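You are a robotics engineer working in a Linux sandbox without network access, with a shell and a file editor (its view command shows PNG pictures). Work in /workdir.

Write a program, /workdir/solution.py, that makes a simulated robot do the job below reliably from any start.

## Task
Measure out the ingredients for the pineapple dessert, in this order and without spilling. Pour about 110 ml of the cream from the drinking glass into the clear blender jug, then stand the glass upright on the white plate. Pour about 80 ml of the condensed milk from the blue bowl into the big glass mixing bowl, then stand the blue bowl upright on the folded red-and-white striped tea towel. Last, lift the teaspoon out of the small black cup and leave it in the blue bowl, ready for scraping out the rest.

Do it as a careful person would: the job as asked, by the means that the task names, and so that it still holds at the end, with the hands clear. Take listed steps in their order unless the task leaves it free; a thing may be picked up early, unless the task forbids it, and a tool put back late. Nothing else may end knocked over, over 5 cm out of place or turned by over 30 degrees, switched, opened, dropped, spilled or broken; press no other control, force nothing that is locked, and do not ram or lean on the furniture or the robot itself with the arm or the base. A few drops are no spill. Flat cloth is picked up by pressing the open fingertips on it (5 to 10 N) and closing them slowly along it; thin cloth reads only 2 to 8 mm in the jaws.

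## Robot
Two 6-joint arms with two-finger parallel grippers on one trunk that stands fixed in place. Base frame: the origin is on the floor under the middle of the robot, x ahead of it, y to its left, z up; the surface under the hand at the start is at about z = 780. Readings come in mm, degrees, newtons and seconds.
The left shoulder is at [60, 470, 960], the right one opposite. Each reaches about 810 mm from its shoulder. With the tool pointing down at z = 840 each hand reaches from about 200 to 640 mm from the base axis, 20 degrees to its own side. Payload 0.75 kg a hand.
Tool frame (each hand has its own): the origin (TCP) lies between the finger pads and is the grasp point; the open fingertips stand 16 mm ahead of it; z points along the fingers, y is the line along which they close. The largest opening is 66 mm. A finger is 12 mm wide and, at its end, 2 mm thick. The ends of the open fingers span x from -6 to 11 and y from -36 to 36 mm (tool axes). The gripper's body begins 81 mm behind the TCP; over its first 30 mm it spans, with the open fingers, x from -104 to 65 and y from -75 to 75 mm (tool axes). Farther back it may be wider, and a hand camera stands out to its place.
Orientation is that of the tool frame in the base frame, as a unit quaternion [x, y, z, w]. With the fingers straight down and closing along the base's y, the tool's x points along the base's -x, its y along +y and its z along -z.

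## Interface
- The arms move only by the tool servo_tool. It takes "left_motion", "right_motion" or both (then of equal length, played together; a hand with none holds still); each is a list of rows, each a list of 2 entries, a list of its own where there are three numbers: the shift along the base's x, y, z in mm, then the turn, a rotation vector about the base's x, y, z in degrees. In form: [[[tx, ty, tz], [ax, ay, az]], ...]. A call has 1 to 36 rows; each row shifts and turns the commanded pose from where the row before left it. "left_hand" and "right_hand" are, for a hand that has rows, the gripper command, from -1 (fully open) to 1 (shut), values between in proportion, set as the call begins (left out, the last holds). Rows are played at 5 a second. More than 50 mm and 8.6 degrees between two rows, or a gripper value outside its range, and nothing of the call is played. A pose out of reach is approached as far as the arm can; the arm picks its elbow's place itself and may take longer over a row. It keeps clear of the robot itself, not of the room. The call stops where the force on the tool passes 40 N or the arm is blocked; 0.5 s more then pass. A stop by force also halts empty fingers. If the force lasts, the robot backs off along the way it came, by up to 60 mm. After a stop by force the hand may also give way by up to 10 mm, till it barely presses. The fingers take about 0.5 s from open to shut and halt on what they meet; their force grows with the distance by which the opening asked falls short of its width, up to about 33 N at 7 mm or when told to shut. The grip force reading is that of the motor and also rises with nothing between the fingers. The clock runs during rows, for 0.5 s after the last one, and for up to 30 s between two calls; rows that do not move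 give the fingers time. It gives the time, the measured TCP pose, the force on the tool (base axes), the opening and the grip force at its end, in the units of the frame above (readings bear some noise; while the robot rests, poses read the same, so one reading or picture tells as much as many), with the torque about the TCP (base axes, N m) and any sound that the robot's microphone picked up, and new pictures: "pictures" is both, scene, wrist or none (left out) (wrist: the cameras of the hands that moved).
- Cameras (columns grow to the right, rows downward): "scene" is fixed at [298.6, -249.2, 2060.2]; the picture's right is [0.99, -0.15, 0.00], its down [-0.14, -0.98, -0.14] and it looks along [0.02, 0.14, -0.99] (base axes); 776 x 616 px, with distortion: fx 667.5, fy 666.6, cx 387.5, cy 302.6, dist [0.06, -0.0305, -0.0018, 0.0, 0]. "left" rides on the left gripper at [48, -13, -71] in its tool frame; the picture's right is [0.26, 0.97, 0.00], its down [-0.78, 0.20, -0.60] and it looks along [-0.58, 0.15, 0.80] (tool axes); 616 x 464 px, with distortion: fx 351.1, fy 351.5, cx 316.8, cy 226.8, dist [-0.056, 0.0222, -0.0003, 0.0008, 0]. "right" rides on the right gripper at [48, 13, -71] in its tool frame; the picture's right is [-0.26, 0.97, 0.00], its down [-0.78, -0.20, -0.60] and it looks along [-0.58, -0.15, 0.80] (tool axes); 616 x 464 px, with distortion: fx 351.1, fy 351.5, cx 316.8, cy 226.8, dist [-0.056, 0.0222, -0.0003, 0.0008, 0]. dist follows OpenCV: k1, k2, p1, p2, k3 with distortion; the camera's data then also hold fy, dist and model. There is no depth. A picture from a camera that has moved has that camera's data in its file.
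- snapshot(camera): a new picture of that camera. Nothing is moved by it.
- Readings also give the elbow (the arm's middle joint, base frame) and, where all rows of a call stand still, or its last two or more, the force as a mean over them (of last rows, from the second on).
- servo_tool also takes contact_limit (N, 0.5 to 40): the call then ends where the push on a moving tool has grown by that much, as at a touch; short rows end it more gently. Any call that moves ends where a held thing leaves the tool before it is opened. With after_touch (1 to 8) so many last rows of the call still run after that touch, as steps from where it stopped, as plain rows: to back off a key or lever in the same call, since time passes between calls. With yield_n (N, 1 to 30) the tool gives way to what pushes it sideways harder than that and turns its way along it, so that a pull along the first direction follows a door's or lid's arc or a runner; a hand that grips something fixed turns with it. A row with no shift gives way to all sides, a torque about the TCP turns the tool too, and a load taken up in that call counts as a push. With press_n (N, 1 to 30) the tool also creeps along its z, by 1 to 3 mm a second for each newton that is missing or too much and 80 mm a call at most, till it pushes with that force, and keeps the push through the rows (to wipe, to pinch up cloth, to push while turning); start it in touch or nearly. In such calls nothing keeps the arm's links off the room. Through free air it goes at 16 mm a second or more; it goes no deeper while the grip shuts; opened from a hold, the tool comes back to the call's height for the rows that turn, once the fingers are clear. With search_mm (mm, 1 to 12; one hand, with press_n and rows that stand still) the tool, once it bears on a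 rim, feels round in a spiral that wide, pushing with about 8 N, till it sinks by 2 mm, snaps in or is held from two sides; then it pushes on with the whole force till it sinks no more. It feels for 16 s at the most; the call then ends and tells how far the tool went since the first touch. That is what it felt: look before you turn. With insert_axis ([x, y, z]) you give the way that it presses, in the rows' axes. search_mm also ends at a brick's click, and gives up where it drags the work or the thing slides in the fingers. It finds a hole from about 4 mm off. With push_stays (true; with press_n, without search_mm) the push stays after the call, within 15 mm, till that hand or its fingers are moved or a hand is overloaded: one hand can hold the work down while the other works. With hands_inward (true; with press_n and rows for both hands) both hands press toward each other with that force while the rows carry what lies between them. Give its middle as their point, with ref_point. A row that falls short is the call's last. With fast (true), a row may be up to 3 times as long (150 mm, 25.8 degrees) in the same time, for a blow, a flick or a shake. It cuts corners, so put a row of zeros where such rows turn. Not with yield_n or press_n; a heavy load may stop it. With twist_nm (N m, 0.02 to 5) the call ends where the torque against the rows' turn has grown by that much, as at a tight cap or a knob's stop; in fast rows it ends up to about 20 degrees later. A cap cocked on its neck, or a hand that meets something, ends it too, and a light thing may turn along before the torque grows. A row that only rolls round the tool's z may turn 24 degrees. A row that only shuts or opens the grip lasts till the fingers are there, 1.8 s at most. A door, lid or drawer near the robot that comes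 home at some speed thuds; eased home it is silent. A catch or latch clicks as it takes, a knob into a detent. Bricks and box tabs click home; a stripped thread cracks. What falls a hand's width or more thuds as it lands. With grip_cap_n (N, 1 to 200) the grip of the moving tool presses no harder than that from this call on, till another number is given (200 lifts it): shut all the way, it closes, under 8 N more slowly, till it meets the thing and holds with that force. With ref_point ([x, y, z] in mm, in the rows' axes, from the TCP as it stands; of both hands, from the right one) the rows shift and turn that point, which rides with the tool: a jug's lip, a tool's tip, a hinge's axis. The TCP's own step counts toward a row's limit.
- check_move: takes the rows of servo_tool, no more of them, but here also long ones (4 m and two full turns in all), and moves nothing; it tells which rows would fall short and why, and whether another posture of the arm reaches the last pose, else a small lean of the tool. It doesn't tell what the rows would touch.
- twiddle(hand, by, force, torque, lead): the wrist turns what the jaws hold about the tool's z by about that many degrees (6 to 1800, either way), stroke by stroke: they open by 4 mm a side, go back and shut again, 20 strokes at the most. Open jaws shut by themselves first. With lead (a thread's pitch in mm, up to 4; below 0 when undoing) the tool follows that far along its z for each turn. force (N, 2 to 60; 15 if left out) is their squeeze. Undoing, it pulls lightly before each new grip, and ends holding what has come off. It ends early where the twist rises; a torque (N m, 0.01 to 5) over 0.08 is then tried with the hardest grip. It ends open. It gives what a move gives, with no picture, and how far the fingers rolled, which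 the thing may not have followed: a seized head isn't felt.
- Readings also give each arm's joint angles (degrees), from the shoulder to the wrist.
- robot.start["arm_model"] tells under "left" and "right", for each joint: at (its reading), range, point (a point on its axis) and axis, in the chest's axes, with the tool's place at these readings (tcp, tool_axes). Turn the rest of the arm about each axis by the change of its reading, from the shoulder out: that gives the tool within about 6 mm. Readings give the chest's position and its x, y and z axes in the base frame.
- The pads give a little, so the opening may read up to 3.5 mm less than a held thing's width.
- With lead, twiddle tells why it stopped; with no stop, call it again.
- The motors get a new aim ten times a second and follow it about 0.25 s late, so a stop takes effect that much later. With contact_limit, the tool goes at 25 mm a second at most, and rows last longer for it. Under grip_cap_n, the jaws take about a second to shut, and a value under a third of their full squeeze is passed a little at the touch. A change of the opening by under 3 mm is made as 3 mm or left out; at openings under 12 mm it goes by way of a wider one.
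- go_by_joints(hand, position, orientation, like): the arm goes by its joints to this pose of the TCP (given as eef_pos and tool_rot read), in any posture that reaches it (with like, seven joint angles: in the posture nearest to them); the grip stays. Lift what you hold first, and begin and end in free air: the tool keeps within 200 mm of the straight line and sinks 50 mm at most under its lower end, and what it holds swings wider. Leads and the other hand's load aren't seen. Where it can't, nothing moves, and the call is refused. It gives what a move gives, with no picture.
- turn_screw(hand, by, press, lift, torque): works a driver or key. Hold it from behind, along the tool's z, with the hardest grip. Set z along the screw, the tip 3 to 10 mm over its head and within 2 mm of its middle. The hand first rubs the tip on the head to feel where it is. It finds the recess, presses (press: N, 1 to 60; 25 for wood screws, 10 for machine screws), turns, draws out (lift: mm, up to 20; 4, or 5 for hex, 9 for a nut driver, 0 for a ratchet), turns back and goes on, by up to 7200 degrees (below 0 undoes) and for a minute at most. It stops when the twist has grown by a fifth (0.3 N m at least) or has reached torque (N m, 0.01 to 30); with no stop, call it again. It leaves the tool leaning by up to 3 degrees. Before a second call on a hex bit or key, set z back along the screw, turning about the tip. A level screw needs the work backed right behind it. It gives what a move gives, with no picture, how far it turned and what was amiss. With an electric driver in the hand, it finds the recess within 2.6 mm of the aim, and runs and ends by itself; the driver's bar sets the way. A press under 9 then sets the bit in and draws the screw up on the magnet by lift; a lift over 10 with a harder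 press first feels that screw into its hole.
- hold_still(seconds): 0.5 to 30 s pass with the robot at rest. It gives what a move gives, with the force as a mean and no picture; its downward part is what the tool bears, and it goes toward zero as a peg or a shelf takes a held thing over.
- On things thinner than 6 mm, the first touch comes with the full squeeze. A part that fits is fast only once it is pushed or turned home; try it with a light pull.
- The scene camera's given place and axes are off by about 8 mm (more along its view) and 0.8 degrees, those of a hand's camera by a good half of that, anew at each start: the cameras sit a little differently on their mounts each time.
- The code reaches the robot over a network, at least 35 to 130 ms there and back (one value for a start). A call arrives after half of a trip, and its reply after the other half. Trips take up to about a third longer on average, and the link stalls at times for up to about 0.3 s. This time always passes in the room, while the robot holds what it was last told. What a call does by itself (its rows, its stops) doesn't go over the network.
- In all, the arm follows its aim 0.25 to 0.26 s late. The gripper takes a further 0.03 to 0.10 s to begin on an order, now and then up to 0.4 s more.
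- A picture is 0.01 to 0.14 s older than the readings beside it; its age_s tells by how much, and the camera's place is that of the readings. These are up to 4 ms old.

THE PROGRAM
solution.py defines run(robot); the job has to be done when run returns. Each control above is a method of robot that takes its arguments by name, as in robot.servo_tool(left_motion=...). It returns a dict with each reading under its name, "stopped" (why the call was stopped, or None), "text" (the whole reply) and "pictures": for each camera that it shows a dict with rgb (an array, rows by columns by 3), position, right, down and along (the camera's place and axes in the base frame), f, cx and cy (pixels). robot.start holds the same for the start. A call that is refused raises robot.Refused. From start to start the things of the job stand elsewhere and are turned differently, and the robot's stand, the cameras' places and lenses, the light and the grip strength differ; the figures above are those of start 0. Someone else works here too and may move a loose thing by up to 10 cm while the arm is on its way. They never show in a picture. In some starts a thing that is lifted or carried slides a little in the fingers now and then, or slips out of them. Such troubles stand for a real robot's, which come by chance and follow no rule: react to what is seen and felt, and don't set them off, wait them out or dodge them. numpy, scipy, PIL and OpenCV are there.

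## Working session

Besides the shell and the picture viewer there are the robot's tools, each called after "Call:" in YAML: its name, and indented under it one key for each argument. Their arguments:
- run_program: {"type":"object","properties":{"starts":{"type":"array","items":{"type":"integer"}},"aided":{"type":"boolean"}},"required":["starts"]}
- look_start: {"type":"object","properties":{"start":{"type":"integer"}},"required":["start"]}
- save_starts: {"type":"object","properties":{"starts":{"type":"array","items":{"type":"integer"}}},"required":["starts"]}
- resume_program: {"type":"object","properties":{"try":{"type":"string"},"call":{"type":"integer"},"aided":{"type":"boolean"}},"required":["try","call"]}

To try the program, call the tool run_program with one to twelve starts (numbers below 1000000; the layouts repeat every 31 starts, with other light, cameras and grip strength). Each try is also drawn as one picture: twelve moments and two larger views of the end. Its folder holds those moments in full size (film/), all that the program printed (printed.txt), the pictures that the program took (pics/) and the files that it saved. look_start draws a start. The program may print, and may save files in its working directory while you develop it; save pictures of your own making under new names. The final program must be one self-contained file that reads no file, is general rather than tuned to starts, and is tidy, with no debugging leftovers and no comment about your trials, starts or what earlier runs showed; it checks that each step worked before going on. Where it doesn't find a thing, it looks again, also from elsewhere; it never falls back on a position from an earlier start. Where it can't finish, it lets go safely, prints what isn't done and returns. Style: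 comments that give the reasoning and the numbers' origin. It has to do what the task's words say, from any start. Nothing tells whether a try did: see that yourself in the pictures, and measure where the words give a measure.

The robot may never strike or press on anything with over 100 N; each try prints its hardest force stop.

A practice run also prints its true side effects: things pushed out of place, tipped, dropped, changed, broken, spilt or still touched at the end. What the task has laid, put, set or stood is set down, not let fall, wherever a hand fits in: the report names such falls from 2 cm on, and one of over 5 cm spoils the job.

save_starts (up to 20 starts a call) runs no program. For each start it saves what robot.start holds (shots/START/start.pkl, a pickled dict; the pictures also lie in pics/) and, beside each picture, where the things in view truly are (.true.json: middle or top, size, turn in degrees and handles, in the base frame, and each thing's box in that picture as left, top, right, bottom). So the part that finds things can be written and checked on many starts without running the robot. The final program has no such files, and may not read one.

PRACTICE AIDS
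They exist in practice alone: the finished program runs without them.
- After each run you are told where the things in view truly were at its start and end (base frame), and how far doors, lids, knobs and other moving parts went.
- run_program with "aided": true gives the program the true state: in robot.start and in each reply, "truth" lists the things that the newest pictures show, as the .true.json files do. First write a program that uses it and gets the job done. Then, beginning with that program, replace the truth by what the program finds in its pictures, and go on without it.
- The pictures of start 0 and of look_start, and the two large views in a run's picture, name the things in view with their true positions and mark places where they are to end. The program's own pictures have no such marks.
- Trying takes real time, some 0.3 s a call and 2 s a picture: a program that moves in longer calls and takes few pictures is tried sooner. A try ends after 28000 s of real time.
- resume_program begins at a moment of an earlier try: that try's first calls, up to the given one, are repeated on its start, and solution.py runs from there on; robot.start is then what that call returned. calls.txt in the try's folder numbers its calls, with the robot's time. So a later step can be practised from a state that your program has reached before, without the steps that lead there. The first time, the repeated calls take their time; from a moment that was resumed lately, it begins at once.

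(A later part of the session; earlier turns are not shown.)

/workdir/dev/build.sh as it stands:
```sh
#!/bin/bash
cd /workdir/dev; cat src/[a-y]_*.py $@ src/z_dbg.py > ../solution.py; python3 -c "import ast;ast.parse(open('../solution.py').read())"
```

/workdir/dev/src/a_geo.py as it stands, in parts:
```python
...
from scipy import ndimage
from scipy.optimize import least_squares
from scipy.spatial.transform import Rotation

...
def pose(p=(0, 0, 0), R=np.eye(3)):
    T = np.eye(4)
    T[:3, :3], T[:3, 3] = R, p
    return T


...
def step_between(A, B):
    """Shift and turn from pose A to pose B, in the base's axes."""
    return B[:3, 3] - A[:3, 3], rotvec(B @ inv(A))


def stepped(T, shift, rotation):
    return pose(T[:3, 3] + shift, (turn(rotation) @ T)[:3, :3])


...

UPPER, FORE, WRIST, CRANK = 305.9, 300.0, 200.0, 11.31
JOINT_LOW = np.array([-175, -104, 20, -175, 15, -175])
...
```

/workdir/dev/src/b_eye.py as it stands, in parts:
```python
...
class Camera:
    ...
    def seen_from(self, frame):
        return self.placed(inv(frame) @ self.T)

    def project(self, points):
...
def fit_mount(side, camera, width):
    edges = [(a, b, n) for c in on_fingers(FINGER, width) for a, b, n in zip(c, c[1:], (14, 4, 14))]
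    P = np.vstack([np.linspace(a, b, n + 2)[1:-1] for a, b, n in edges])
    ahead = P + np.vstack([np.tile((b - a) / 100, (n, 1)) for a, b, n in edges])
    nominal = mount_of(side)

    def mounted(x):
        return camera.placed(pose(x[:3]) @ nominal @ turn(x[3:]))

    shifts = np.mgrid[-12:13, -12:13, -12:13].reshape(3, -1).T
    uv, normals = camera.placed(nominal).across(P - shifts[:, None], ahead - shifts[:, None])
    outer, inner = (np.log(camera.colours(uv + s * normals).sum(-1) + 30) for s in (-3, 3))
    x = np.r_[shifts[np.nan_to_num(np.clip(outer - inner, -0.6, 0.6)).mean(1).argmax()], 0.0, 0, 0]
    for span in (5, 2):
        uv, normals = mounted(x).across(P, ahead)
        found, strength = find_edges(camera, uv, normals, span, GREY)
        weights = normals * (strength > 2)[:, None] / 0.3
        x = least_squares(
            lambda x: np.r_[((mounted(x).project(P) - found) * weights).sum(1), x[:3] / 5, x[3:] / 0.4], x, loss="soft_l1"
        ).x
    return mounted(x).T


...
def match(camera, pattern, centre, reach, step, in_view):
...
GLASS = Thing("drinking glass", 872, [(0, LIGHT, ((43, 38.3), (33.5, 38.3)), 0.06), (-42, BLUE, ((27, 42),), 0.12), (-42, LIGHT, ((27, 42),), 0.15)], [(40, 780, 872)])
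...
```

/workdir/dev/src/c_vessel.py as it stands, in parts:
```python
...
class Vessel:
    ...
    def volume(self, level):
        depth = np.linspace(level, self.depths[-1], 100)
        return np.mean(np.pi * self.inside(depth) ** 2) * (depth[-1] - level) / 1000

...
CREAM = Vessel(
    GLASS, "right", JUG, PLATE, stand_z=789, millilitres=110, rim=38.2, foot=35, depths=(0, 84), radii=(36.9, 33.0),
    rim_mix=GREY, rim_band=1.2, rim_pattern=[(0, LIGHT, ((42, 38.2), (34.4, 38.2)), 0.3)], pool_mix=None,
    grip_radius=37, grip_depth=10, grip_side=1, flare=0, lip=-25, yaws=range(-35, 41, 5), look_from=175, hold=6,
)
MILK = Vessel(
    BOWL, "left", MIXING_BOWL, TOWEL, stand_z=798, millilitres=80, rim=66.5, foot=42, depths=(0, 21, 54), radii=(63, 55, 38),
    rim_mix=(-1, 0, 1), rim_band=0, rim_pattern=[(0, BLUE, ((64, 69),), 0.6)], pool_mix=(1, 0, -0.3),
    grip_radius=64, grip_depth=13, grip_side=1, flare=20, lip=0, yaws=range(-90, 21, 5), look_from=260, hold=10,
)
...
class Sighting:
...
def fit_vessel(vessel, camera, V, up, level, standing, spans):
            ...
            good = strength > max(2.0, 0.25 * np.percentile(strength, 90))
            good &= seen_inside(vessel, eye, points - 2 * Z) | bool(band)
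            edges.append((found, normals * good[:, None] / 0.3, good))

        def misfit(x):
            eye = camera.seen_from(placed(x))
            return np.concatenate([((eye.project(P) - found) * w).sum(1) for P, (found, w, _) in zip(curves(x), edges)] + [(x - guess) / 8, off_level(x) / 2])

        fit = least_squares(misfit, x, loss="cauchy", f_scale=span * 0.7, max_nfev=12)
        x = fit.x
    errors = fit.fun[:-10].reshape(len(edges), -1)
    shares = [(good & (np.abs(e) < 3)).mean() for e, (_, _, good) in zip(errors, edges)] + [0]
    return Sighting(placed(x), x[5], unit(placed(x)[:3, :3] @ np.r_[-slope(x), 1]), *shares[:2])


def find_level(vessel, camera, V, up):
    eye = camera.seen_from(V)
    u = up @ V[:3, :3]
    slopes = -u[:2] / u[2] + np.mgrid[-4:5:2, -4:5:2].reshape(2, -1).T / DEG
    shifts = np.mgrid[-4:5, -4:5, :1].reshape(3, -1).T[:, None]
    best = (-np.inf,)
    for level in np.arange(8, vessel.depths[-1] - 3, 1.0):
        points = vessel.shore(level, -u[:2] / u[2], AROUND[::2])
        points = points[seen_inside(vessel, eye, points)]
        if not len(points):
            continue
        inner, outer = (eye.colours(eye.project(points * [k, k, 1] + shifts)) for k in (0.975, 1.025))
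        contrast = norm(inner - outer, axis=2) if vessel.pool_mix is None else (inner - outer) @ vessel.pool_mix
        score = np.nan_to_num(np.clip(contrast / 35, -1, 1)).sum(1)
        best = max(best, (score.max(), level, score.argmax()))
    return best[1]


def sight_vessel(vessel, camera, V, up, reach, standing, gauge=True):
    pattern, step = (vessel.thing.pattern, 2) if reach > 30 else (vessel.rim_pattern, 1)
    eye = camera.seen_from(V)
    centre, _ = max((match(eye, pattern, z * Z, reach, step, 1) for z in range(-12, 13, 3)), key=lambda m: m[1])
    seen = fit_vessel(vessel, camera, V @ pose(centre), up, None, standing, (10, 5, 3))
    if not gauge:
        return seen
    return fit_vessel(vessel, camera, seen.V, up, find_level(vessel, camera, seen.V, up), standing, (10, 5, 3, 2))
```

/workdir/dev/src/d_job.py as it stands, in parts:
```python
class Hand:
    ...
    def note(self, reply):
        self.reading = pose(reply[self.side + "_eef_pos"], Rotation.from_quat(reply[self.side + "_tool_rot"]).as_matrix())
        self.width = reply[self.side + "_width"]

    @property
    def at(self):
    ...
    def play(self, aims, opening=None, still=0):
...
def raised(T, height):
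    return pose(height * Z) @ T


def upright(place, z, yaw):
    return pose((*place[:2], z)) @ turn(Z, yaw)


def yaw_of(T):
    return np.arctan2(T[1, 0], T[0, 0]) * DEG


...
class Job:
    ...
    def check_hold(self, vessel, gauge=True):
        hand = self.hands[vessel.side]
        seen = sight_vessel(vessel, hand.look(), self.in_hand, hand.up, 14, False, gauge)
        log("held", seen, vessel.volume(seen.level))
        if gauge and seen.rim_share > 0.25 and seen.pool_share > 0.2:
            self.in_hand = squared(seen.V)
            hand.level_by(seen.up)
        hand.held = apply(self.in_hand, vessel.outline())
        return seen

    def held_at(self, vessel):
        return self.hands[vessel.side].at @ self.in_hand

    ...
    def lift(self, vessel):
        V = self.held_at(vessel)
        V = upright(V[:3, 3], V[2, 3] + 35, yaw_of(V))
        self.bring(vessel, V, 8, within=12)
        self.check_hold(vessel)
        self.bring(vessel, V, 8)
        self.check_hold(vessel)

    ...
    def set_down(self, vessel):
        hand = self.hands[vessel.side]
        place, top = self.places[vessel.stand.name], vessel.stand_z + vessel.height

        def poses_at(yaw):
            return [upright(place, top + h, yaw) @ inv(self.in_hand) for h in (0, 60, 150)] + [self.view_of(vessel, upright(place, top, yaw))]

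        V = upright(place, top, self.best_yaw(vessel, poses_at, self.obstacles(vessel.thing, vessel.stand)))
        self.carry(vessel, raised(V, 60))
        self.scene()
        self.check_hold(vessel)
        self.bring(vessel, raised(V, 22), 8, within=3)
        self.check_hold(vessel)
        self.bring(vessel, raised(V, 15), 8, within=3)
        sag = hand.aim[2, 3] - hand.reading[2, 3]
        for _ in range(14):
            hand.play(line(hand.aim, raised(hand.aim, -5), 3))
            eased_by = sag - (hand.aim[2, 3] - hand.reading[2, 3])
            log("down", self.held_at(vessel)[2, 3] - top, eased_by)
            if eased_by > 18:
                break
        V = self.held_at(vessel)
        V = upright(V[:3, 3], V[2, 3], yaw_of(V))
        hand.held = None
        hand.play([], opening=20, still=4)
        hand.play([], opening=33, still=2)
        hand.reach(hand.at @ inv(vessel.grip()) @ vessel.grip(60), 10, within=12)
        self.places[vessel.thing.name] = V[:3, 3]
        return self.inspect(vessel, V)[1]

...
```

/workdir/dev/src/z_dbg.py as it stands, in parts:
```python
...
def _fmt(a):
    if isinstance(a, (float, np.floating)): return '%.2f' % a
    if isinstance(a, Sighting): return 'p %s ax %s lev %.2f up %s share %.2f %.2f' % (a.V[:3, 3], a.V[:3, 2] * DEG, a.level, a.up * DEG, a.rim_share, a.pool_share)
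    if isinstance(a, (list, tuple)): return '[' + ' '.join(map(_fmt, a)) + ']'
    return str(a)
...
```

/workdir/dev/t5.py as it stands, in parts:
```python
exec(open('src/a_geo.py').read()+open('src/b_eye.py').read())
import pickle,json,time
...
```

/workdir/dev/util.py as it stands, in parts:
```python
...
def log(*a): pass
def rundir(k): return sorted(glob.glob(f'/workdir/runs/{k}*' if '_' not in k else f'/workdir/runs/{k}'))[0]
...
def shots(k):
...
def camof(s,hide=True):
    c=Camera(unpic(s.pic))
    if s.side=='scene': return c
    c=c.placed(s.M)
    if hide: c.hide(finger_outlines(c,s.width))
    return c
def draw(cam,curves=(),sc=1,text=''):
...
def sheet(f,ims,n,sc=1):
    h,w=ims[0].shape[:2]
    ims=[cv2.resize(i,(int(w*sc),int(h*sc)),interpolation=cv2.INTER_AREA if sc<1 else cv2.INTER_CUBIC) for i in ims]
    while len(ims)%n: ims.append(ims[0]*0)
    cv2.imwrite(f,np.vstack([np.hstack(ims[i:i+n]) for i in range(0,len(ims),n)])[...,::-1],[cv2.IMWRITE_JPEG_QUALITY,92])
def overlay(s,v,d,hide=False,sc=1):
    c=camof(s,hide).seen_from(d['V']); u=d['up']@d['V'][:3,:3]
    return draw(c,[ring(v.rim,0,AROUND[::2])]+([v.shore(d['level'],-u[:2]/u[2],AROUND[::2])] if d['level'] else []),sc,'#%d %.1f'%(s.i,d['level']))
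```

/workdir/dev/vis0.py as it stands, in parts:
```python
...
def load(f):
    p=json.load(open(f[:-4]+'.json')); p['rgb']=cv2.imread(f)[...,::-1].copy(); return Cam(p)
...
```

Call:
run_program:
  starts: [3]
  aided: true

```text
start 3: the program ran to its end; ended at 25 s after 14 calls; force stops 0; side effects: none; picture: runs/011_start3/film.png
truly, at the start (base frame, mm): drinking glass middle [484.0, -286.0, 826.0], turned 7.0 degrees; blender jug middle [430.0, -110.0, 891.0], turned -90.0 degrees; side plate middle [287.0, -421.0, 790.0], turned -5.0 degrees; blue bowl middle [460.0, 60.0, 811.0], turned -90.0 degrees; glass mixing bowl middle [470.0, 289.0, 830.0], turned 87.0 degrees; folded tea towel middle [290.0, 50.0, 788.0], turned -90.0 degrees; teaspoon middle [592.0, 74.0, 834.0], turned -75.0 degrees; filler cap middle [320.0, 650.0, 801.0], turned -90.0 degrees; blender lid middle [320.0, 650.0, 792.0], turned -90.0 degrees
truly, at the end (base frame, mm): drinking glass middle [484.0, -286.0, 826.0], turned 7.0 degrees; blender jug middle [430.0, -110.0, 891.0], turned -90.0 degrees; side plate middle [287.0, -421.0, 790.0], turned -5.0 degrees; blue bowl middle [460.0, 60.0, 811.0], turned -90.0 degrees; glass mixing bowl middle [470.0, 289.0, 830.0], turned 87.0 degrees; folded tea towel middle [290.0, 50.0, 788.0], turned -90.0 degrees; teaspoon middle [592.0, 74.0, 834.0], turned -75.0 degrees; blender speed dial middle [607.0, -141.0, 857.0], turned to 0.0 degrees (shut 0.0, open 135.0); blender base middle [695.0, -141.0, 857.0], turned -90.0 degrees; filler cap middle [320.0, 650.0, 801.0], turned -90.0 degrees; blender lid middle [320.0, 650.0, 792.0], turned -90.0 degrees; jug safety pin middle [733.0, -141.0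, 919.0], slid to -0.0 (shut 0.0, open 5.0); small black cup middle [598.0, 45.0, 808.0], turned -90.0 degrees; kitchen scale tare button middle [504.0, 665.0, 799.0], slid to -0.0 (shut 0.0, open 2.0); whisk middle [610.0, 585.0, 807.0], turned 2.0 degrees
truly, parts that move: kitchen scale tare button slides from 0 (shut) to 2 (open) mm: -0 at the start, -0 to -0 on the way, -0 at the end; blender speed dial turns from 0 (shut) to 135 (open) degrees: 0 at the start, 0 to 0 on the way, 0 at the end; jug safety pin slides from 0 (shut) to 5 (open) mm: -0 at the start, -0 to -0 on the way, -0 at the end; pulse button slides from 0 (shut) to 3 (open) mm: -0 at the start, -0 to -0 on the way, -0 at the end
#1 travel 60.00
#2 travel 60.00
#4 survey drinking glass [ 476.7 -282.7  872. ] 0.88
#4 survey blender jug [ 422.5 -128.  1001. ] 0.77
#4 survey white plate [ 280.9 -419.3  800. ] 0.95
#4 survey blue bowl [453.5  57.9 841. ] 1.00
#4 survey mixing bowl [462.4 286.9 881. ] 0.84
#4 survey tea towel [279.3  48.2 798. ] 0.67
#4 survey black cup [589.  46. 836.] 0.82
#4 yaw 25 48.00
#4 travel 60.00
#7 standing p [-6.5  7.  81.4] ax [ 30.6  -0.8 -48.4] lev 34.95 up [ 30.6  -0.8 -48.4] share 0.97 0.80
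#9 standing p [ -8.1 -11.8  89. ] ax [ 32.2   0.3 -47.4] lev 35.80 up [ 32.2   0.3 -47.4] share 0.82 0.54
#9 yaw 20 48.00
#12 standing p [-32.7  31.2  34.6] ax [ 34.1  -2.5 -46. ] lev -2.70 up [ 34.1  -2.5 -46. ] share 0.63 0.62
#12 miss 55 10.35 [ 486.4 -291.3  875. ]
#15 standing p [-15.9  40.1  18.6] ax [ 32.6   0.3 -47.1] lev 0.00 up [ 32.6   0.3 -47.1] share 0.08 0.00
Traceback (most recent call last):
  File "solution.py", line 878, in run
    try: _run(_Proxy(robot))
         ~~~~^^^^^^^^^^^^^^^
  File "solution.py", line 847, in run
    job.measure_out(vessel)
    ~~~~~~~~~~~~~~~^^^^^^^^
  File "solution.py", line 834, in measure_out
    volume = self.pick(vessel)
  File "solution.py", line 681, in pick
    V, seen = self.sight_standing(vessel, V, 130, len(lifts) == 3)
              ~~~~~~~~~~~~~~~~~~~^^^^^^^^^^^^^^^^^^^^^^^^^^^^^^^^^
  File "solution.py", line 648, in sight_standing
    raise Trouble(f"the {vessel.thing.name} is not where it was")
<run_path>.Trouble: the drinking glass is not where it was
```

```bash
cd /workdir/dev; cat > v.py <<'E'
from util import *
k=sys.argv[1]; want=[int(a) for a in sys.argv[2].split(',')] if len(sys.argv)>2 and sys.argv[2]!='all' else None
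ims=[]
for s in shots(k):
    if s.side=='scene' or (want and s.i not in want): continue
    v=CREAM if s.side=='right' else MILK
    ds=[n[1][0] for n in s.notes if n[0] in('standing','held')]
    if ds: ims.append(overlay(s,v,ds[0]))
    elif want: ims.append(draw(camof(s,False),text='#%d'%s.i))
n=int(sys.argv[3]) if len(sys.argv)>3 else 2
sheet('s.jpg',ims,n,float(sys.argv[4]) if len(sys.argv)>4 else 1)
print(len(ims))
E
python3 v.py 011
```

```text
4
```

View /workdir/dev/s.jpg

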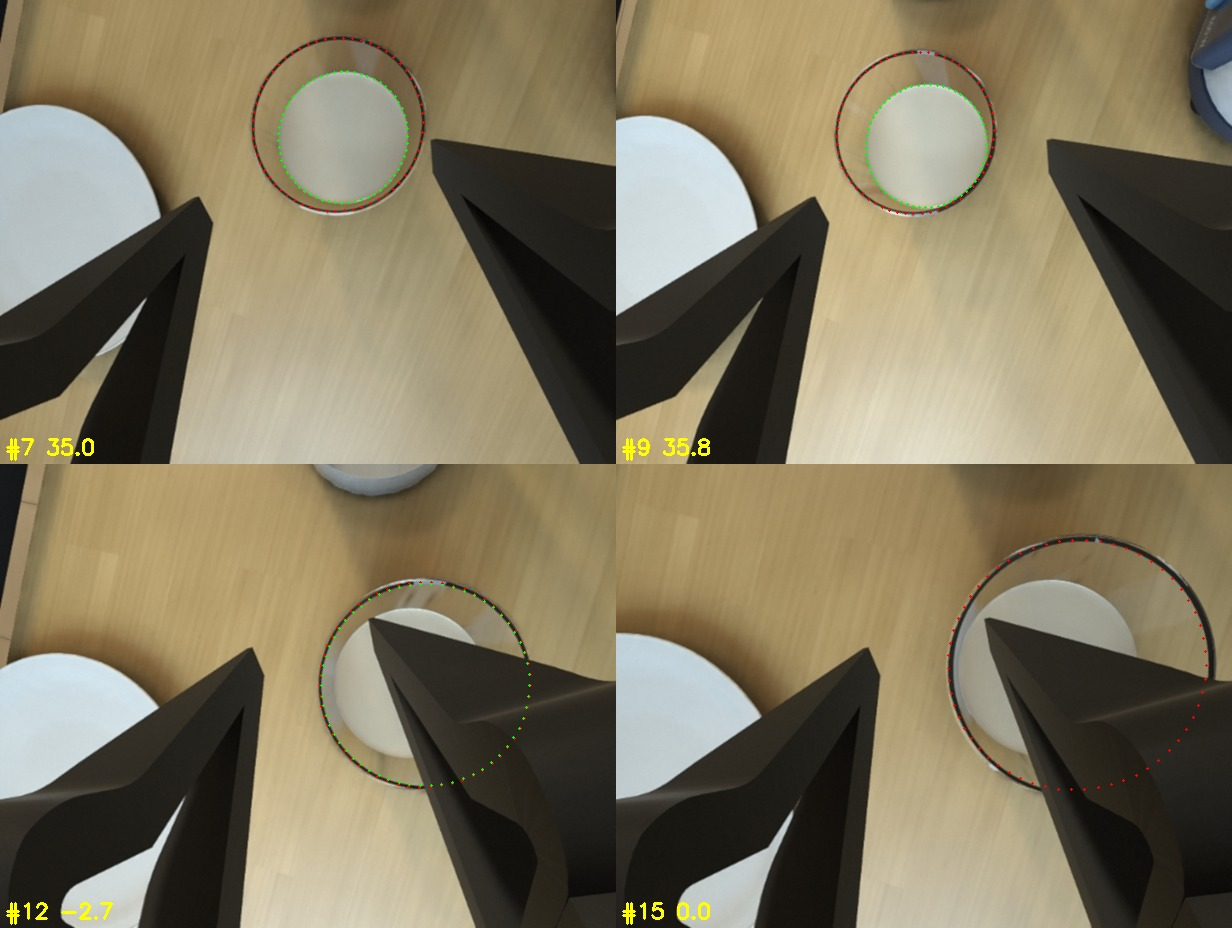

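```bash
cd /workdir/dev; cat > t8.py <<'E'
from util import *
S={s.i:s for s in shots('011')}
s=S[15]; d=s.notes[0][1][0]; cam=camof(s); V=d['V']; up=d['up']
eye=cam.seen_from(V)
for pat,step,reach in((GLASS.pattern,2,130),(CREAM.rim_pattern,1,14)):
    for z in range(-12,13,3):
        t=time.time(); print(z,match(eye,pat,z*Z,reach,step,1),round(time.time()-t,2))
E
python3 t8.py
```

```text
-12 (array([  2.4,   5.1, -12. ]), np.float64(0.31077184677124026)) 0.03
-9 (array([-0.3,  3.3, -9. ]), np.float64(0.34752413431803386)) 0.03
-6 (array([-0.3,  3.4, -6. ]), np.float64(0.38190778096516925)) 0.03
-3 (array([ 1.2,  2.4, -3. ]), np.float64(0.4065690994262695)) 0.03
0 (array([0., 0., 0.]), np.float64(0.5052363713582356)) 0.03
3 (array([0., 1., 3.]), np.float64(0.4444329261779785)) 0.03
6 (array([-0.4, -1.2,  6. ]), np.float64(0.3822562535603841)) 0.03
9 (array([-0.8, -1. ,  9. ]), np.float64(0.3240467071533203)) 0.03
12 (array([-0.9, -1.5, 12. ]), np.float64(0.3227955182393392)) 0.03
-12 (array([  7.,   4., -12.]), np.float64(0.2313711404800415)) 0.0
-9 (array([-1., -1., -9.]), np.float64(0.21410748958587647)) 0.0
-6 (array([ 3.,  2., -6.]), np.float64(0.2480703115463257)) 0.0
-3 (array([ 2.,  1., -3.]), np.float64(0.5077905654907227)) 0.0
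0 (array([1., 0., 0.]), np.float64(0.5802189826965332)) 0.0
3 (array([ 1., -1.,  3.]), np.float64(0.6106000900268554)) 0.0
6 (array([ 0.7, -1.7,  6. ]), np.float64(0.3481647491455078)) 0.0
9 (array([ 2., -1.,  9.]), np.float64(0.18102489709854125)) 0.0
12 (array([-3.5, -4. , 12. ]), np.float64(0.15434097051620482)) 0.0
```

```bash
cd /workdir/dev; python3 - <<'E'
import re
p='src/a_geo.py'; s=open(p).read()
s=s.replace("from scipy.optimize import least_squares\n","")
s=s.replace('''UPPER, FORE''','''def solve(misfit, x, outlier, rounds=4):
    """Gauss-Newton steps; errors larger than `outlier` count less and less."""
    for _ in range(rounds):
        errors = misfit(x)
        J = np.column_stack([(misfit(x + d) - errors) / 0.01 for d in 0.01 * np.eye(len(x))])
        weighted = J.T / (1 + (errors / outlier) ** 2)
        x = x - np.linalg.solve(weighted @ J, weighted @ errors)
    return x


UPPER, FORE''',1)
open(p,'w').write(s)
p='src/b_eye.py'; s=open(p).read()
s=s.replace('''        x = least_squares(
            lambda x: np.r_[((mounted(x).project(P) - found) * weights).sum(1), x[:3] / 5, x[3:] / 0.4], x, loss="soft_l1"
        ).x
''','''        x = solve(lambda x: np.r_[((mounted(x).project(P) - found) * weights).sum(1), x[:3] / 5, x[3:] / 0.4], x, span)
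''')
open(p,'w').write(s)
p='src/c_vessel.py'; s=open(p).read()
s=s.replace('''        fit = least_squares(misfit, x, loss="cauchy", f_scale=span * 0.7, max_nfev=12)
        x = fit.x
    errors = fit.fun[:-10].reshape(len(edges), -1)
''','''        x = solve(misfit, x, span * 0.8)
    errors = misfit(x)[:-10].reshape(len(edges), -1)
''')
s=s.replace('''np.arange(8, vessel.depths[-1] - 3, 1.0)''','''np.arange(0.2 * vessel.depths[-1], vessel.depths[-1] - 3, 1.0)''')
s=s.replace('''    pattern, step = (vessel.thing.pattern, 2) if reach > 30 else (vessel.rim_pattern, 1)
    eye = camera.seen_from(V)
    centre, _ = max((match(eye, pattern, z * Z, reach, step, 1) for z in range(-12, 13, 3)), key=lambda m: m[1])
''','''    eye, centre = camera.seen_from(V), np.zeros(3)
    if reach:
        centre, _ = max((match(eye, vessel.thing.pattern, z * Z, reach, 2, 1) for z in range(-12, 13, 3)), key=lambda m: m[1])
    centre, _ = max((match(eye, vessel.rim_pattern, centre + z * Z, 14, 1, 1) for z in range(-12, 13, 2)), key=lambda m: m[1])
''')
open(p,'w').write(s)
p='src/d_job.py'; s=open(p).read()
s=s.replace("hand.up, 14, False, gauge)","hand.up, 0, False, gauge)")
open(p,'w').write(s)
E
cat > t8.py <<'E'
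from util import *
exec(open('src/z_dbg.py').read().split('def log')[0])
for s in shots(sys.argv[1]):
    v=CREAM if s.side=='right' else MILK
    for n in s.notes:
        if n[0] in('standing','held'):
            d=n[1][0]; t=time.time(); r=sight_vessel(v,camof(s),d['V'],d['up'],130*(n[0]=='standing'),n[0]=='standing',True); print(s.i,n[0],_fmt(r),'%.1f ml %.2fs'%(v.volume(r.level),time.time()-t))
E
python3 t8.py 011;python3 t8.py 010; ./build.sh
```

```text
7 standing p [-6.5  7.  81.4] ax [ 30.6  -0.8 -48.4] lev 34.94 up [ 30.6  -0.8 -48.4] share 0.97 0.80 179.7 ml 0.39s
9 standing p [ -8.1 -11.8  89.1] ax [ 32.2   0.4 -47.4] lev 35.71 up [ 32.2   0.4 -47.4] share 0.85 0.54 176.7 ml 0.37s
12 standing p [-32.6  31.9  34. ] ax [ 32.4   1.7 -47.2] lev 35.51 up [ 32.4   1.7 -47.2] share 0.62 0.47 177.5 ml 0.40s
15 standing p [-15.3  41.4  15.5] ax [ 30.9   4.7 -48. ] lev 35.90 up [ 30.9   4.7 -48. ] share 0.51 0.48 175.9 ml 0.39s
7 standing p [-14.2   5.4  97.9] ax [ 32.9   6.8 -46.4] lev 35.56 up [ 32.9   6.8 -46.4] share 0.81 0.56 177.3 ml 0.38s
10 standing p [-8.5  6.2 90.2] ax [ 32.6  -0.4 -47.1] lev 35.63 up [ 32.6  -0.4 -47.1] share 0.76 0.59 177.0 ml 0.38s
13 standing p [-20.5 -42.1  38.8] ax [ 32.   -0.5 -47.6] lev 36.49 up [ 32.   -0.5 -47.6] share 0.59 0.36 173.6 ml 0.39s
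15 standing p [-13.  -37.2  16.3] ax [ 31.7  -0.4 -47.7] lev 36.44 up [ 31.7  -0.4 -47.7] share 0.48 0.30 173.8 ml 0.38s
18 standing p [  3.8 -34.9  -8.1] ax [ 31.3   0.2 -48. ] lev 37.98 up [ 31.3   0.2 -48. ] share 0.55 0.28 167.9 ml 0.38s
```

Call:
run_program:
  starts: [3]
  aided: true

```text
start 3: the program ran to its end; ended at 203 s after 73 calls; force stops 1, the hardest at 40 N; side effects: cream glass is still touched; picture: runs/012_start3/film.png
truly, at the start (base frame, mm): drinking glass middle [484.0, -286.0, 826.0], turned 7.0 degrees; blender jug middle [430.0, -110.0, 891.0], turned -90.0 degrees; side plate middle [287.0, -421.0, 790.0], turned -5.0 degrees; blue bowl middle [460.0, 60.0, 811.0], turned -90.0 degrees; glass mixing bowl middle [470.0, 289.0, 830.0], turned 87.0 degrees; folded tea towel middle [290.0, 50.0, 788.0], turned -90.0 degrees; teaspoon middle [592.0, 74.0, 834.0], turned -75.0 degrees; filler cap middle [320.0, 650.0, 801.0], turned -90.0 degrees; blender lid middle [320.0, 650.0, 792.0], turned -90.0 degrees
truly, at the end (base frame, mm): drinking glass middle [290.0, -414.0, 832.0], turned -3.0 degrees; blender jug middle [430.0, -110.0, 891.0], turned -90.0 degrees; side plate middle [287.0, -421.0, 790.0], turned -5.0 degrees; blue bowl middle [460.0, 60.0, 811.0], turned -90.0 degrees; glass mixing bowl middle [470.0, 289.0, 830.0], turned 87.0 degrees; folded tea towel middle [290.0, 50.0, 788.0], turned -90.0 degrees; teaspoon middle [592.0, 74.0, 834.0], turned -75.0 degrees; filler cap middle [320.0, 650.0, 801.0], turned -90.0 degrees; blender lid middle [320.0, 650.0, 792.0], turned -90.0 degrees; kitchen scale tare button middle [504.0, 665.0, 799.0], slid to -0.0 (shut 0.0, open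 2.0); whisk middle [610.0, 585.0, 807.0], turned 2.0 degrees; blender speed dial middle [607.0, -141.0, 857.0], turned to 0.0 degrees (shut 0.0, open 135.0)
truly, parts that move: kitchen scale tare button slides from 0 (shut) to 2 (open) mm: -0 at the start, -0 to -0 on the way, -0 at the end; blender speed dial turns from 0 (shut) to 135 (open) degrees: 0 at the start, 0 to 0 on the way, 0 at the end; jug safety pin slides from 0 (shut) to 5 (open) mm: -0 at the start, -0 to -0 on the way, -0 at the end; pulse button slides from 0 (shut) to 3 (open) mm: -0 at the start, -0 to -0 on the way, -0 at the end
 share 0.37 0.38 179.36
#26 yaw -10 48.00
#26 carry 38.52 [[ 489.7 -293.2 1125. ] [ 401.2 -104.6 1125. ] [ 401.2 -104.6 1125. ]]
#32 held p [ 5.1 34.3 -9.6] ax [ 32.9  -0.3 -46.9] lev 35.91 up [ 40.2   0.1 -40.9] share 0.28 0.47 175.92
#36 held p [ 5.5 34.7 -9.7] ax [ 34.    0.7 -46.1] lev 35.62 up [ 31.7  -0.1 -47.7] share 0.35 0.42 177.04
#37 volume standing 176.92 held 177.04
#40 held p [  6.1  35.2 -12.2] ax [ 33.9   3.8 -46. ] lev 0.00 up [ 33.9   3.8 -46. ] share 0.25 0.00 322.69
#44 tipped 61.75 62.16
#45 held p [ 4.8 33.4 -9.4] ax [ 30.1  -2.8 -48.7] lev 0.00 up [ 30.1  -2.8 -48.7] share 0.24 0.00 322.69
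#49 held p [ 5.3 34.2 -9.4] ax [ 32.3  -1.1 -47.3] lev 57.16 up [ 34.6   0.7 -45.7] share 0.26 0.44 95.34
#49 stage 177.04 95.34 short 28.29 offset -2.62
#52 held p [ 6.8 40.9 10.6] ax [ 37.5  10.6 -42. ] lev 0.00 up [ 37.5  10.6 -42. ] share 0.05 0.00 322.69
#55 tipped 67.16 67.34
#56 held p [  5.6  34.3 -12.9] ax [ 29.3   3.  -49.1] lev 0.00 up [ 29.3   3.  -49.1] share 0.21 0.00 322.69
#61 held p [ 5.4 34.2 -9.2] ax [ 31.6  -1.7 -47.8] lev 64.11 up [ 33.2  -0.9 -46.7] share 0.28 0.44 69.97
#61 stage 95.34 69.97 short 2.92 offset -2.73
#61 yaw 5 47.81
#61 carry 32.31 [[ 399.4 -105.9 1129.1] [ 294.9 -420.7 1129.1] [ 294.9 -420.7  941. ]]
#66 held p [ 5.3 34.2 -9.4] ax [ 31.   -2.2 -48.1] lev 63.70 up [ 34.2  -2.  -45.9] share 0.28 0.40 71.45
#68 held p [ 5.5 34.  -9.4] ax [ 30.9  -2.4 -48.2] lev 64.10 up [ 31.8  -2.7 -47.6] share 0.28 0.41 70.00
#70 down 9.84 0.50
#71 down 5.04 0.70
#72 down 2.79 3.10
#73 down 0.26 5.30
#74 STOPPED stopped in row 3 (right hand): the force on the tool passed its limit at 40 N (the readings are from after the stop); the commanded pose is now the measured one
Traceback (most recent call last):
  File "solution.py", line 885, in run
    try: _run(_Proxy(robot))
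         ~~~~^^^^^^^^^^^^^^^
  File "solution.py", line 854, in run
    job.measure_out(vessel)
    ~~~~~~~~~~~~~~~^^^^^^^^
  File "solution.py", line 844, in measure_out
    left = self.set_down(vessel)
  File "solution.py", line 825, in set_down
    hand.play(line(hand.aim, raised(hand.aim, -5), 3))
    ~~~~~~~~~^^^^^^^^^^^^^^^^^^^^^^^^^^^^^^^^^^^^^^^^^
  File "solution.py", line 523, in play
    raise kind(f"the {self.side} arm stopped: {reply['stopped']}")
<run_path>.Trouble: the right arm stopped: stopped in row 3 (right hand): the force on the tool passed its limit at 40 N (the readings are from after the stop); the commanded pose is now the measured one
```

```bash
cd /workdir/dev; cat > tr.py <<'E'
from util import *
LOG,NOTES=pickle.load(open(rundir(sys.argv[1])+'/log.pkl','rb')); side=sys.argv[2]; a,b=map(int,sys.argv[3].split('-'))
aim=None
for i,e in enumerate(LOG):
    r=e['reply']
    if 'time_s' not in r: continue
    T=pose(r[side+'_eef_pos'],Rotation.from_quat(r[side+'_tool_rot']).as_matrix())
    if aim is None: aim=T
    for sh,ro in e['kw'].get(side+'_motion',[]): aim=stepped(aim,np.array(sh),np.array(ro))
    if r.get('stopped'): aim=T
    if a<=i+1<=b: print(i+1,'%.1f'%r['time_s'],e['where'][:22].ljust(22),T[:3,3],'aim-',*step_between(T,aim),'F',np.array(r[side+'_ft_force']),'w',r[side+'_width'],r[side+'_gripper_force'],'STOP'*bool(r.get('stopped')))
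E
python3 tr.py 012 right 16-75; python3 v.py 012 21,26,32,36,49,61,66,68,45 3 0.8
```

```text
16 27.0 play<follow<reach<pick [ 458.  -304.6  898.1] aim- [4.2 0.9 4.3] [ 0.9 -0.9  0.1] F [-12.4  -0.8  -1. ] w 33.0 0.0 
18 28.8 play<follow<reach<pick [ 459.6 -304.5  873. ] aim- [ 1.8  1.1 -0.8] [ 0.8 -0.1  0. ] F [ 3.1 -0.4  5.6] w 33.0 0.1 
19 29.8 play<follow<reach<pick [ 457.9 -304.7  867.6] aim- [ 1.   1.5 -0.5] [ 0.8 -0.2 -0. ] F [ 2.6 -1.   5.5] w 33.0 0.0 
21 32.2 play<pick<measure_out  [ 457.8 -304.4  867.4] aim- [ 1.1  1.2 -0.3] [ 0.7 -0.1  0.1] F [ 6.6 -0.7  7.2] w 7.3 32.5 
23 34.7 play<follow<reach<brin [ 452.2 -304.1  900.2] aim- [5.2 1.1 5.9] [ 1.5 -0.9 -0.4] F [-16.6  -0.6  -3.9] w 7.0 33.1 
25 37.1 play<follow<reach<brin [ 456.8 -304.6  904.5] aim- [4.  1.3 5.1] [ 1.9 -0.8  0.1] F [-9.5 -0.1 -1.4] w 7.0 33.1 
27 42.5 play<follow<reach<brin [ 463.3 -296.2 1095.9] aim- [-4.3  1.7 21.8] [ 2.1 -3.3 -0. ] F [ 6.7  0.6 -7.3] w 7.0 32.9 
28 43.7 play<follow<reach<brin [ 457.  -295.8 1115.8] aim- [-6.2  1.7 18.5] [ 1.9 -3.1  0.1] F [20.9  1.2  2.1] w 7.0 33.7 
29 48.8 play<follow<reach<brin [ 365.1  -96.8 1110.7] aim- [-4.3 -0.  20.3] [ 3.  -2.4 -0.3] F [ 9.5  5.3 -2.7] w 6.9 33.5 
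30 49.8 play<follow<reach<brin [ 366.2  -96.2 1112.6] aim- [-3.4 -2.4 20.3] [ 3.1 -2.3 -0.2] F [13.8 10.4  2.8] w 6.9 32.7 
31 50.7 play<follow<reach<brin [ 368.3  -98.4 1112.2] aim- [-4.7 -2.5 20.6] [ 3.  -2.2  0.1] F [14.1 11.5  1. ] w 6.9 33.2 
33 53.7 play<follow<reach<brin [ 363.9 -104.  1126.6] aim- [-1.3  2.8  8.4] [ 1.8 -1.   0. ] F [-10.9  -9.4 -11.3] w 6.9 32.6 
34 55.0 play<follow<reach<brin [ 366.1  -98.4 1114.6] aim- [-0.   2.6  8.2] [ 2.  -1.3  0.3] F [-12.4 -11.  -12.3] w 6.9 32.8 
35 58.6 wait<pour<measure_out  [ 366.2  -98.  1115.1] aim- [-0.1  2.2  7.7] [ 2.  -1.2  0.2] F [-9.9 -8.5 -9.7] w 6.9 32.9 
38 63.6 play<follow<trace<swee [ 373.3 -100.1 1139.9] aim- [-0.7 -0.2  5. ] [ 1.9 -0.2 -0.2] F [0.5 2.3 1.4] w 6.9 32.7 
39 64.8 play<follow<reach<brin [ 372.7 -102.8 1135. ] aim- [-0.6  0.1  7.1] [ 2.  -0.3 -0.6] F [2.9 1.6 1. ] w 6.8 32.4 
41 72.7 play<follow<trace<swee [ 385.9 -111.8 1132.8] aim- [ 0.7 -0.7  5.2] [ 2.2 -0.1 -0.8] F [2.7 1.  2.5] w 6.8 33.1 
42 73.6 play<follow<trace<swee [ 386.  -111.9 1132.6] aim- [ 0.7 -0.7  5.4] [ 2.2 -0.1 -0.8] F [1.9 1.5 1.7] w 6.8 32.6 
43 75.2 play<follow<tip<pour<m [ 388.5 -113.5 1134.8] aim- [ 0.  -0.3  5. ] [ 1.7  0.  -0.5] F [1.9 2.2 1.8] w 6.8 33.1 
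44 81.8 wait<tip<pour<measure_ [ 388.8 -114.2 1133.2] aim- [-0.3  0.4  6.6] [ 1.7 -0.2 -0.4] F [-1.1  0.5  0.5] w 6.8 32.6 
46 89.2 play<follow<trace<swee [ 372.9  -96.3 1115.4] aim- [-6.  -1.9 19.7] [ 2.6 -2.5  0.1] F [14.2 10.5  3.1] w 6.7 33.2 
47 90.6 play<follow<reach<brin [ 367.4  -99.  1114.6] aim- [-6.3 -1.5 18.6] [ 2.8 -2.5  0.1] F [16.5 10.7  4.3] w 6.7 33.2 
48 119.1 wait<pour<measure_out  [ 365.   -99.2 1116.9] aim- [-3.9 -1.3 16.3] [ 2.6 -2.1  0.1] F [ 5.9  3.3 -0.5] w 6.6 32.8 
50 125.5 play<follow<trace<swee [ 378.8 -110.2 1148.1] aim- [-0.4 -0.2  4. ] [ 1.8  0.1 -0.6] F [0.4 2.8 3.3] w 6.6 33.2 
51 127.0 play<follow<reach<brin [ 381.7 -108.8 1135.7] aim- [ 0.2 -0.5  4.1] [ 1.7 -0.1 -0.9] F [-0.9 -0.4  1.8] w 6.6 32.8 
53 132.3 play<follow<trace<swee [ 392.9 -115.7 1125.6] aim- [ 0.1 -1.3  5.9] [ 1.8 -0.2 -1. ] F [-4.9 -0.7  0. ] w 6.6 32.7 
54 133.9 play<follow<tip<pour<m [ 394.5 -116.4 1128.1] aim- [ 0.2 -1.7  4.7] [ 1.5  0.1 -0.8] F [-0.8  1.5  2.8] w 6.6 32.8 
55 140.4 wait<tip<pour<measure_ [ 394.7 -117.1 1126.8] aim- [-0. -1.  6.] [ 1.5 -0.2 -0.9] F [-2.1 -0.5  0.9] w 6.5 33.2 
57 148.3 play<follow<trace<swee [ 373.   -97.4 1116. ] aim- [-5.8 -2.2 19.9] [ 2.8 -2.6  0.2] F [13.3  8.9  3.1] w 6.5 33.0 
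58 149.1 play<follow<trace<swee [ 372.9  -97.4 1116. ] aim- [-5.7 -2.2 19.9] [ 2.8 -2.6  0.2] F [13.7  8.5  2.1] w 6.5 33.3 
59 150.4 play<follow<reach<brin [ 368.2  -99.2 1115.6] aim- [-6.6 -1.7 19.2] [ 3.  -2.5  0.5] F [14.6 10.9  4.7] w 6.5 32.7 
60 179.0 wait<pour<measure_out  [ 365.6  -99.6 1119. ] aim- [-4.  -1.3 15.8] [ 2.7 -2.3  0.4] F [ 5.   3.9 -2.2] w 6.4 32.9 
62 180.6 play<follow<reach<brin [ 363.7 -102.  1125.2] aim- [-2.3  0.9 10. ] [ 2.1 -1.5  0.5] F [-10.   -8.6 -10.9] w 6.4 33.0 
63 188.1 play<follow<reach<brin [ 261.5 -424.  1128. ] aim- [-3.2  1.2  1.5] [ 0.7 -1.   0.3] F [ 6.6  0.  -0.7] w 6.3 33.5 
64 192.9 play<follow<reach<brin [ 256.7 -424.5  935.3] aim- [ 0.7  2.  -2.5] [ 1.1 -0.3 -0.2] F [ 0.7 -2.3  4. ] w 6.3 33.1 
67 195.7 play<follow<reach<brin [ 260.5 -423.6  893.9] aim- [ 0.7  1.9 -2.8] [0.8 0.  0.2] F [ 1.5 -1.9  4.2] w 6.3 33.1 
69 197.1 play<follow<reach<brin [ 260.8 -423.1  886. ] aim- [ 0.6  1.4 -2.3] [ 1.  -0.1  0.2] F [-0.1 -1.3  3.9] w 6.3 32.7 
70 198.2 play<set_down<measure_ [ 260.3 -424.   881.5] aim- [ 1.1  2.3 -2.8] [ 1.2 -0.1 -0. ] F [ 0.9 -2.7  4.6] w 6.3 32.4 
71 199.4 play<set_down<measure_ [ 260.5 -423.3  876.7] aim- [ 0.9  1.6 -3. ] [ 1.2 -0.1 -0. ] F [ 1.6 -2.5  4.9] w 6.3 33.2 
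72 200.6 play<set_down<measure_ [ 261.1 -422.9  874.1] aim- [ 0.3  1.2 -5.4] [ 0.9  0.4 -0.5] F [-1.  -3.8 15.9] w 6.3 33.4 
73 201.7 play<set_down<measure_ [ 261.9 -423.   871.3] aim- [-0.5  1.3 -7.6] [ 0.8  0.9 -0.6] F [-1.7 -4.9 22.7] w 6.4 33.3 
74 203.1 play<set_down<measure_ [ 263.1 -422.8  870.7] aim- [0. 0. 0.] [ 0. -0.  0.] F [-1.1  0.6  2.6] w 6.3 33.2 STOP
8
```

View /workdir/dev/s.jpg

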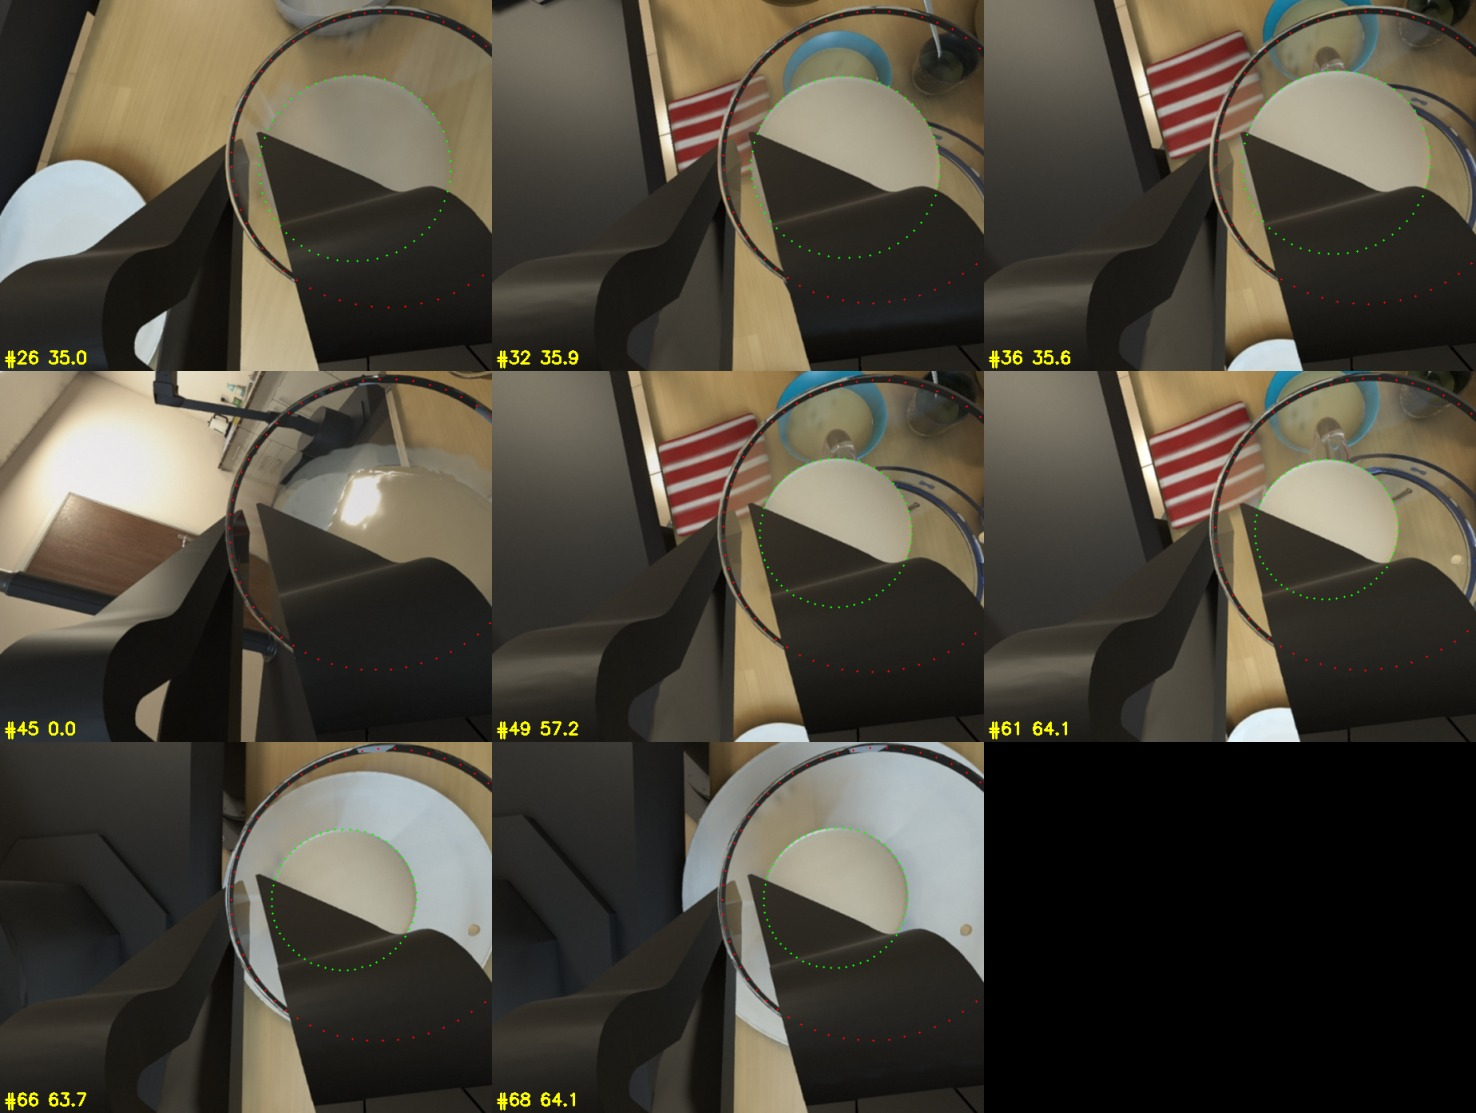

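```bash
cd /workdir/dev; python3 - <<'E'
p='src/d_job.py'; s=open(p).read()
s=s.replace('''        self.width = reply[self.side + "_width"]
''','''        self.width = reply[self.side + "_width"]
        self.push = reply[self.side + "_ft_force"][2]
''')
a=s.index("        sag = hand.aim[2, 3]"); b=s.index("        V = self.held_at(vessel)\n        V = upright(V[:3, 3], V[2, 3], yaw_of(V))")
s=s[:a]+'''        pushes = []
        for _ in range(24):
            hand.play([raised(hand.aim, -2.5)], still=1)
            pushes.append(hand.push)
            log("down", self.held_at(vessel)[2, 3] - top, hand.push, hand.aim[2, 3] - hand.reading[2, 3])
            if hand.push > max(min(pushes[-5:]) + 9, 12):
                break
'''+s[b:]
open(p,'w').write(s)
E
./build.sh
```

```text
(no output)
```

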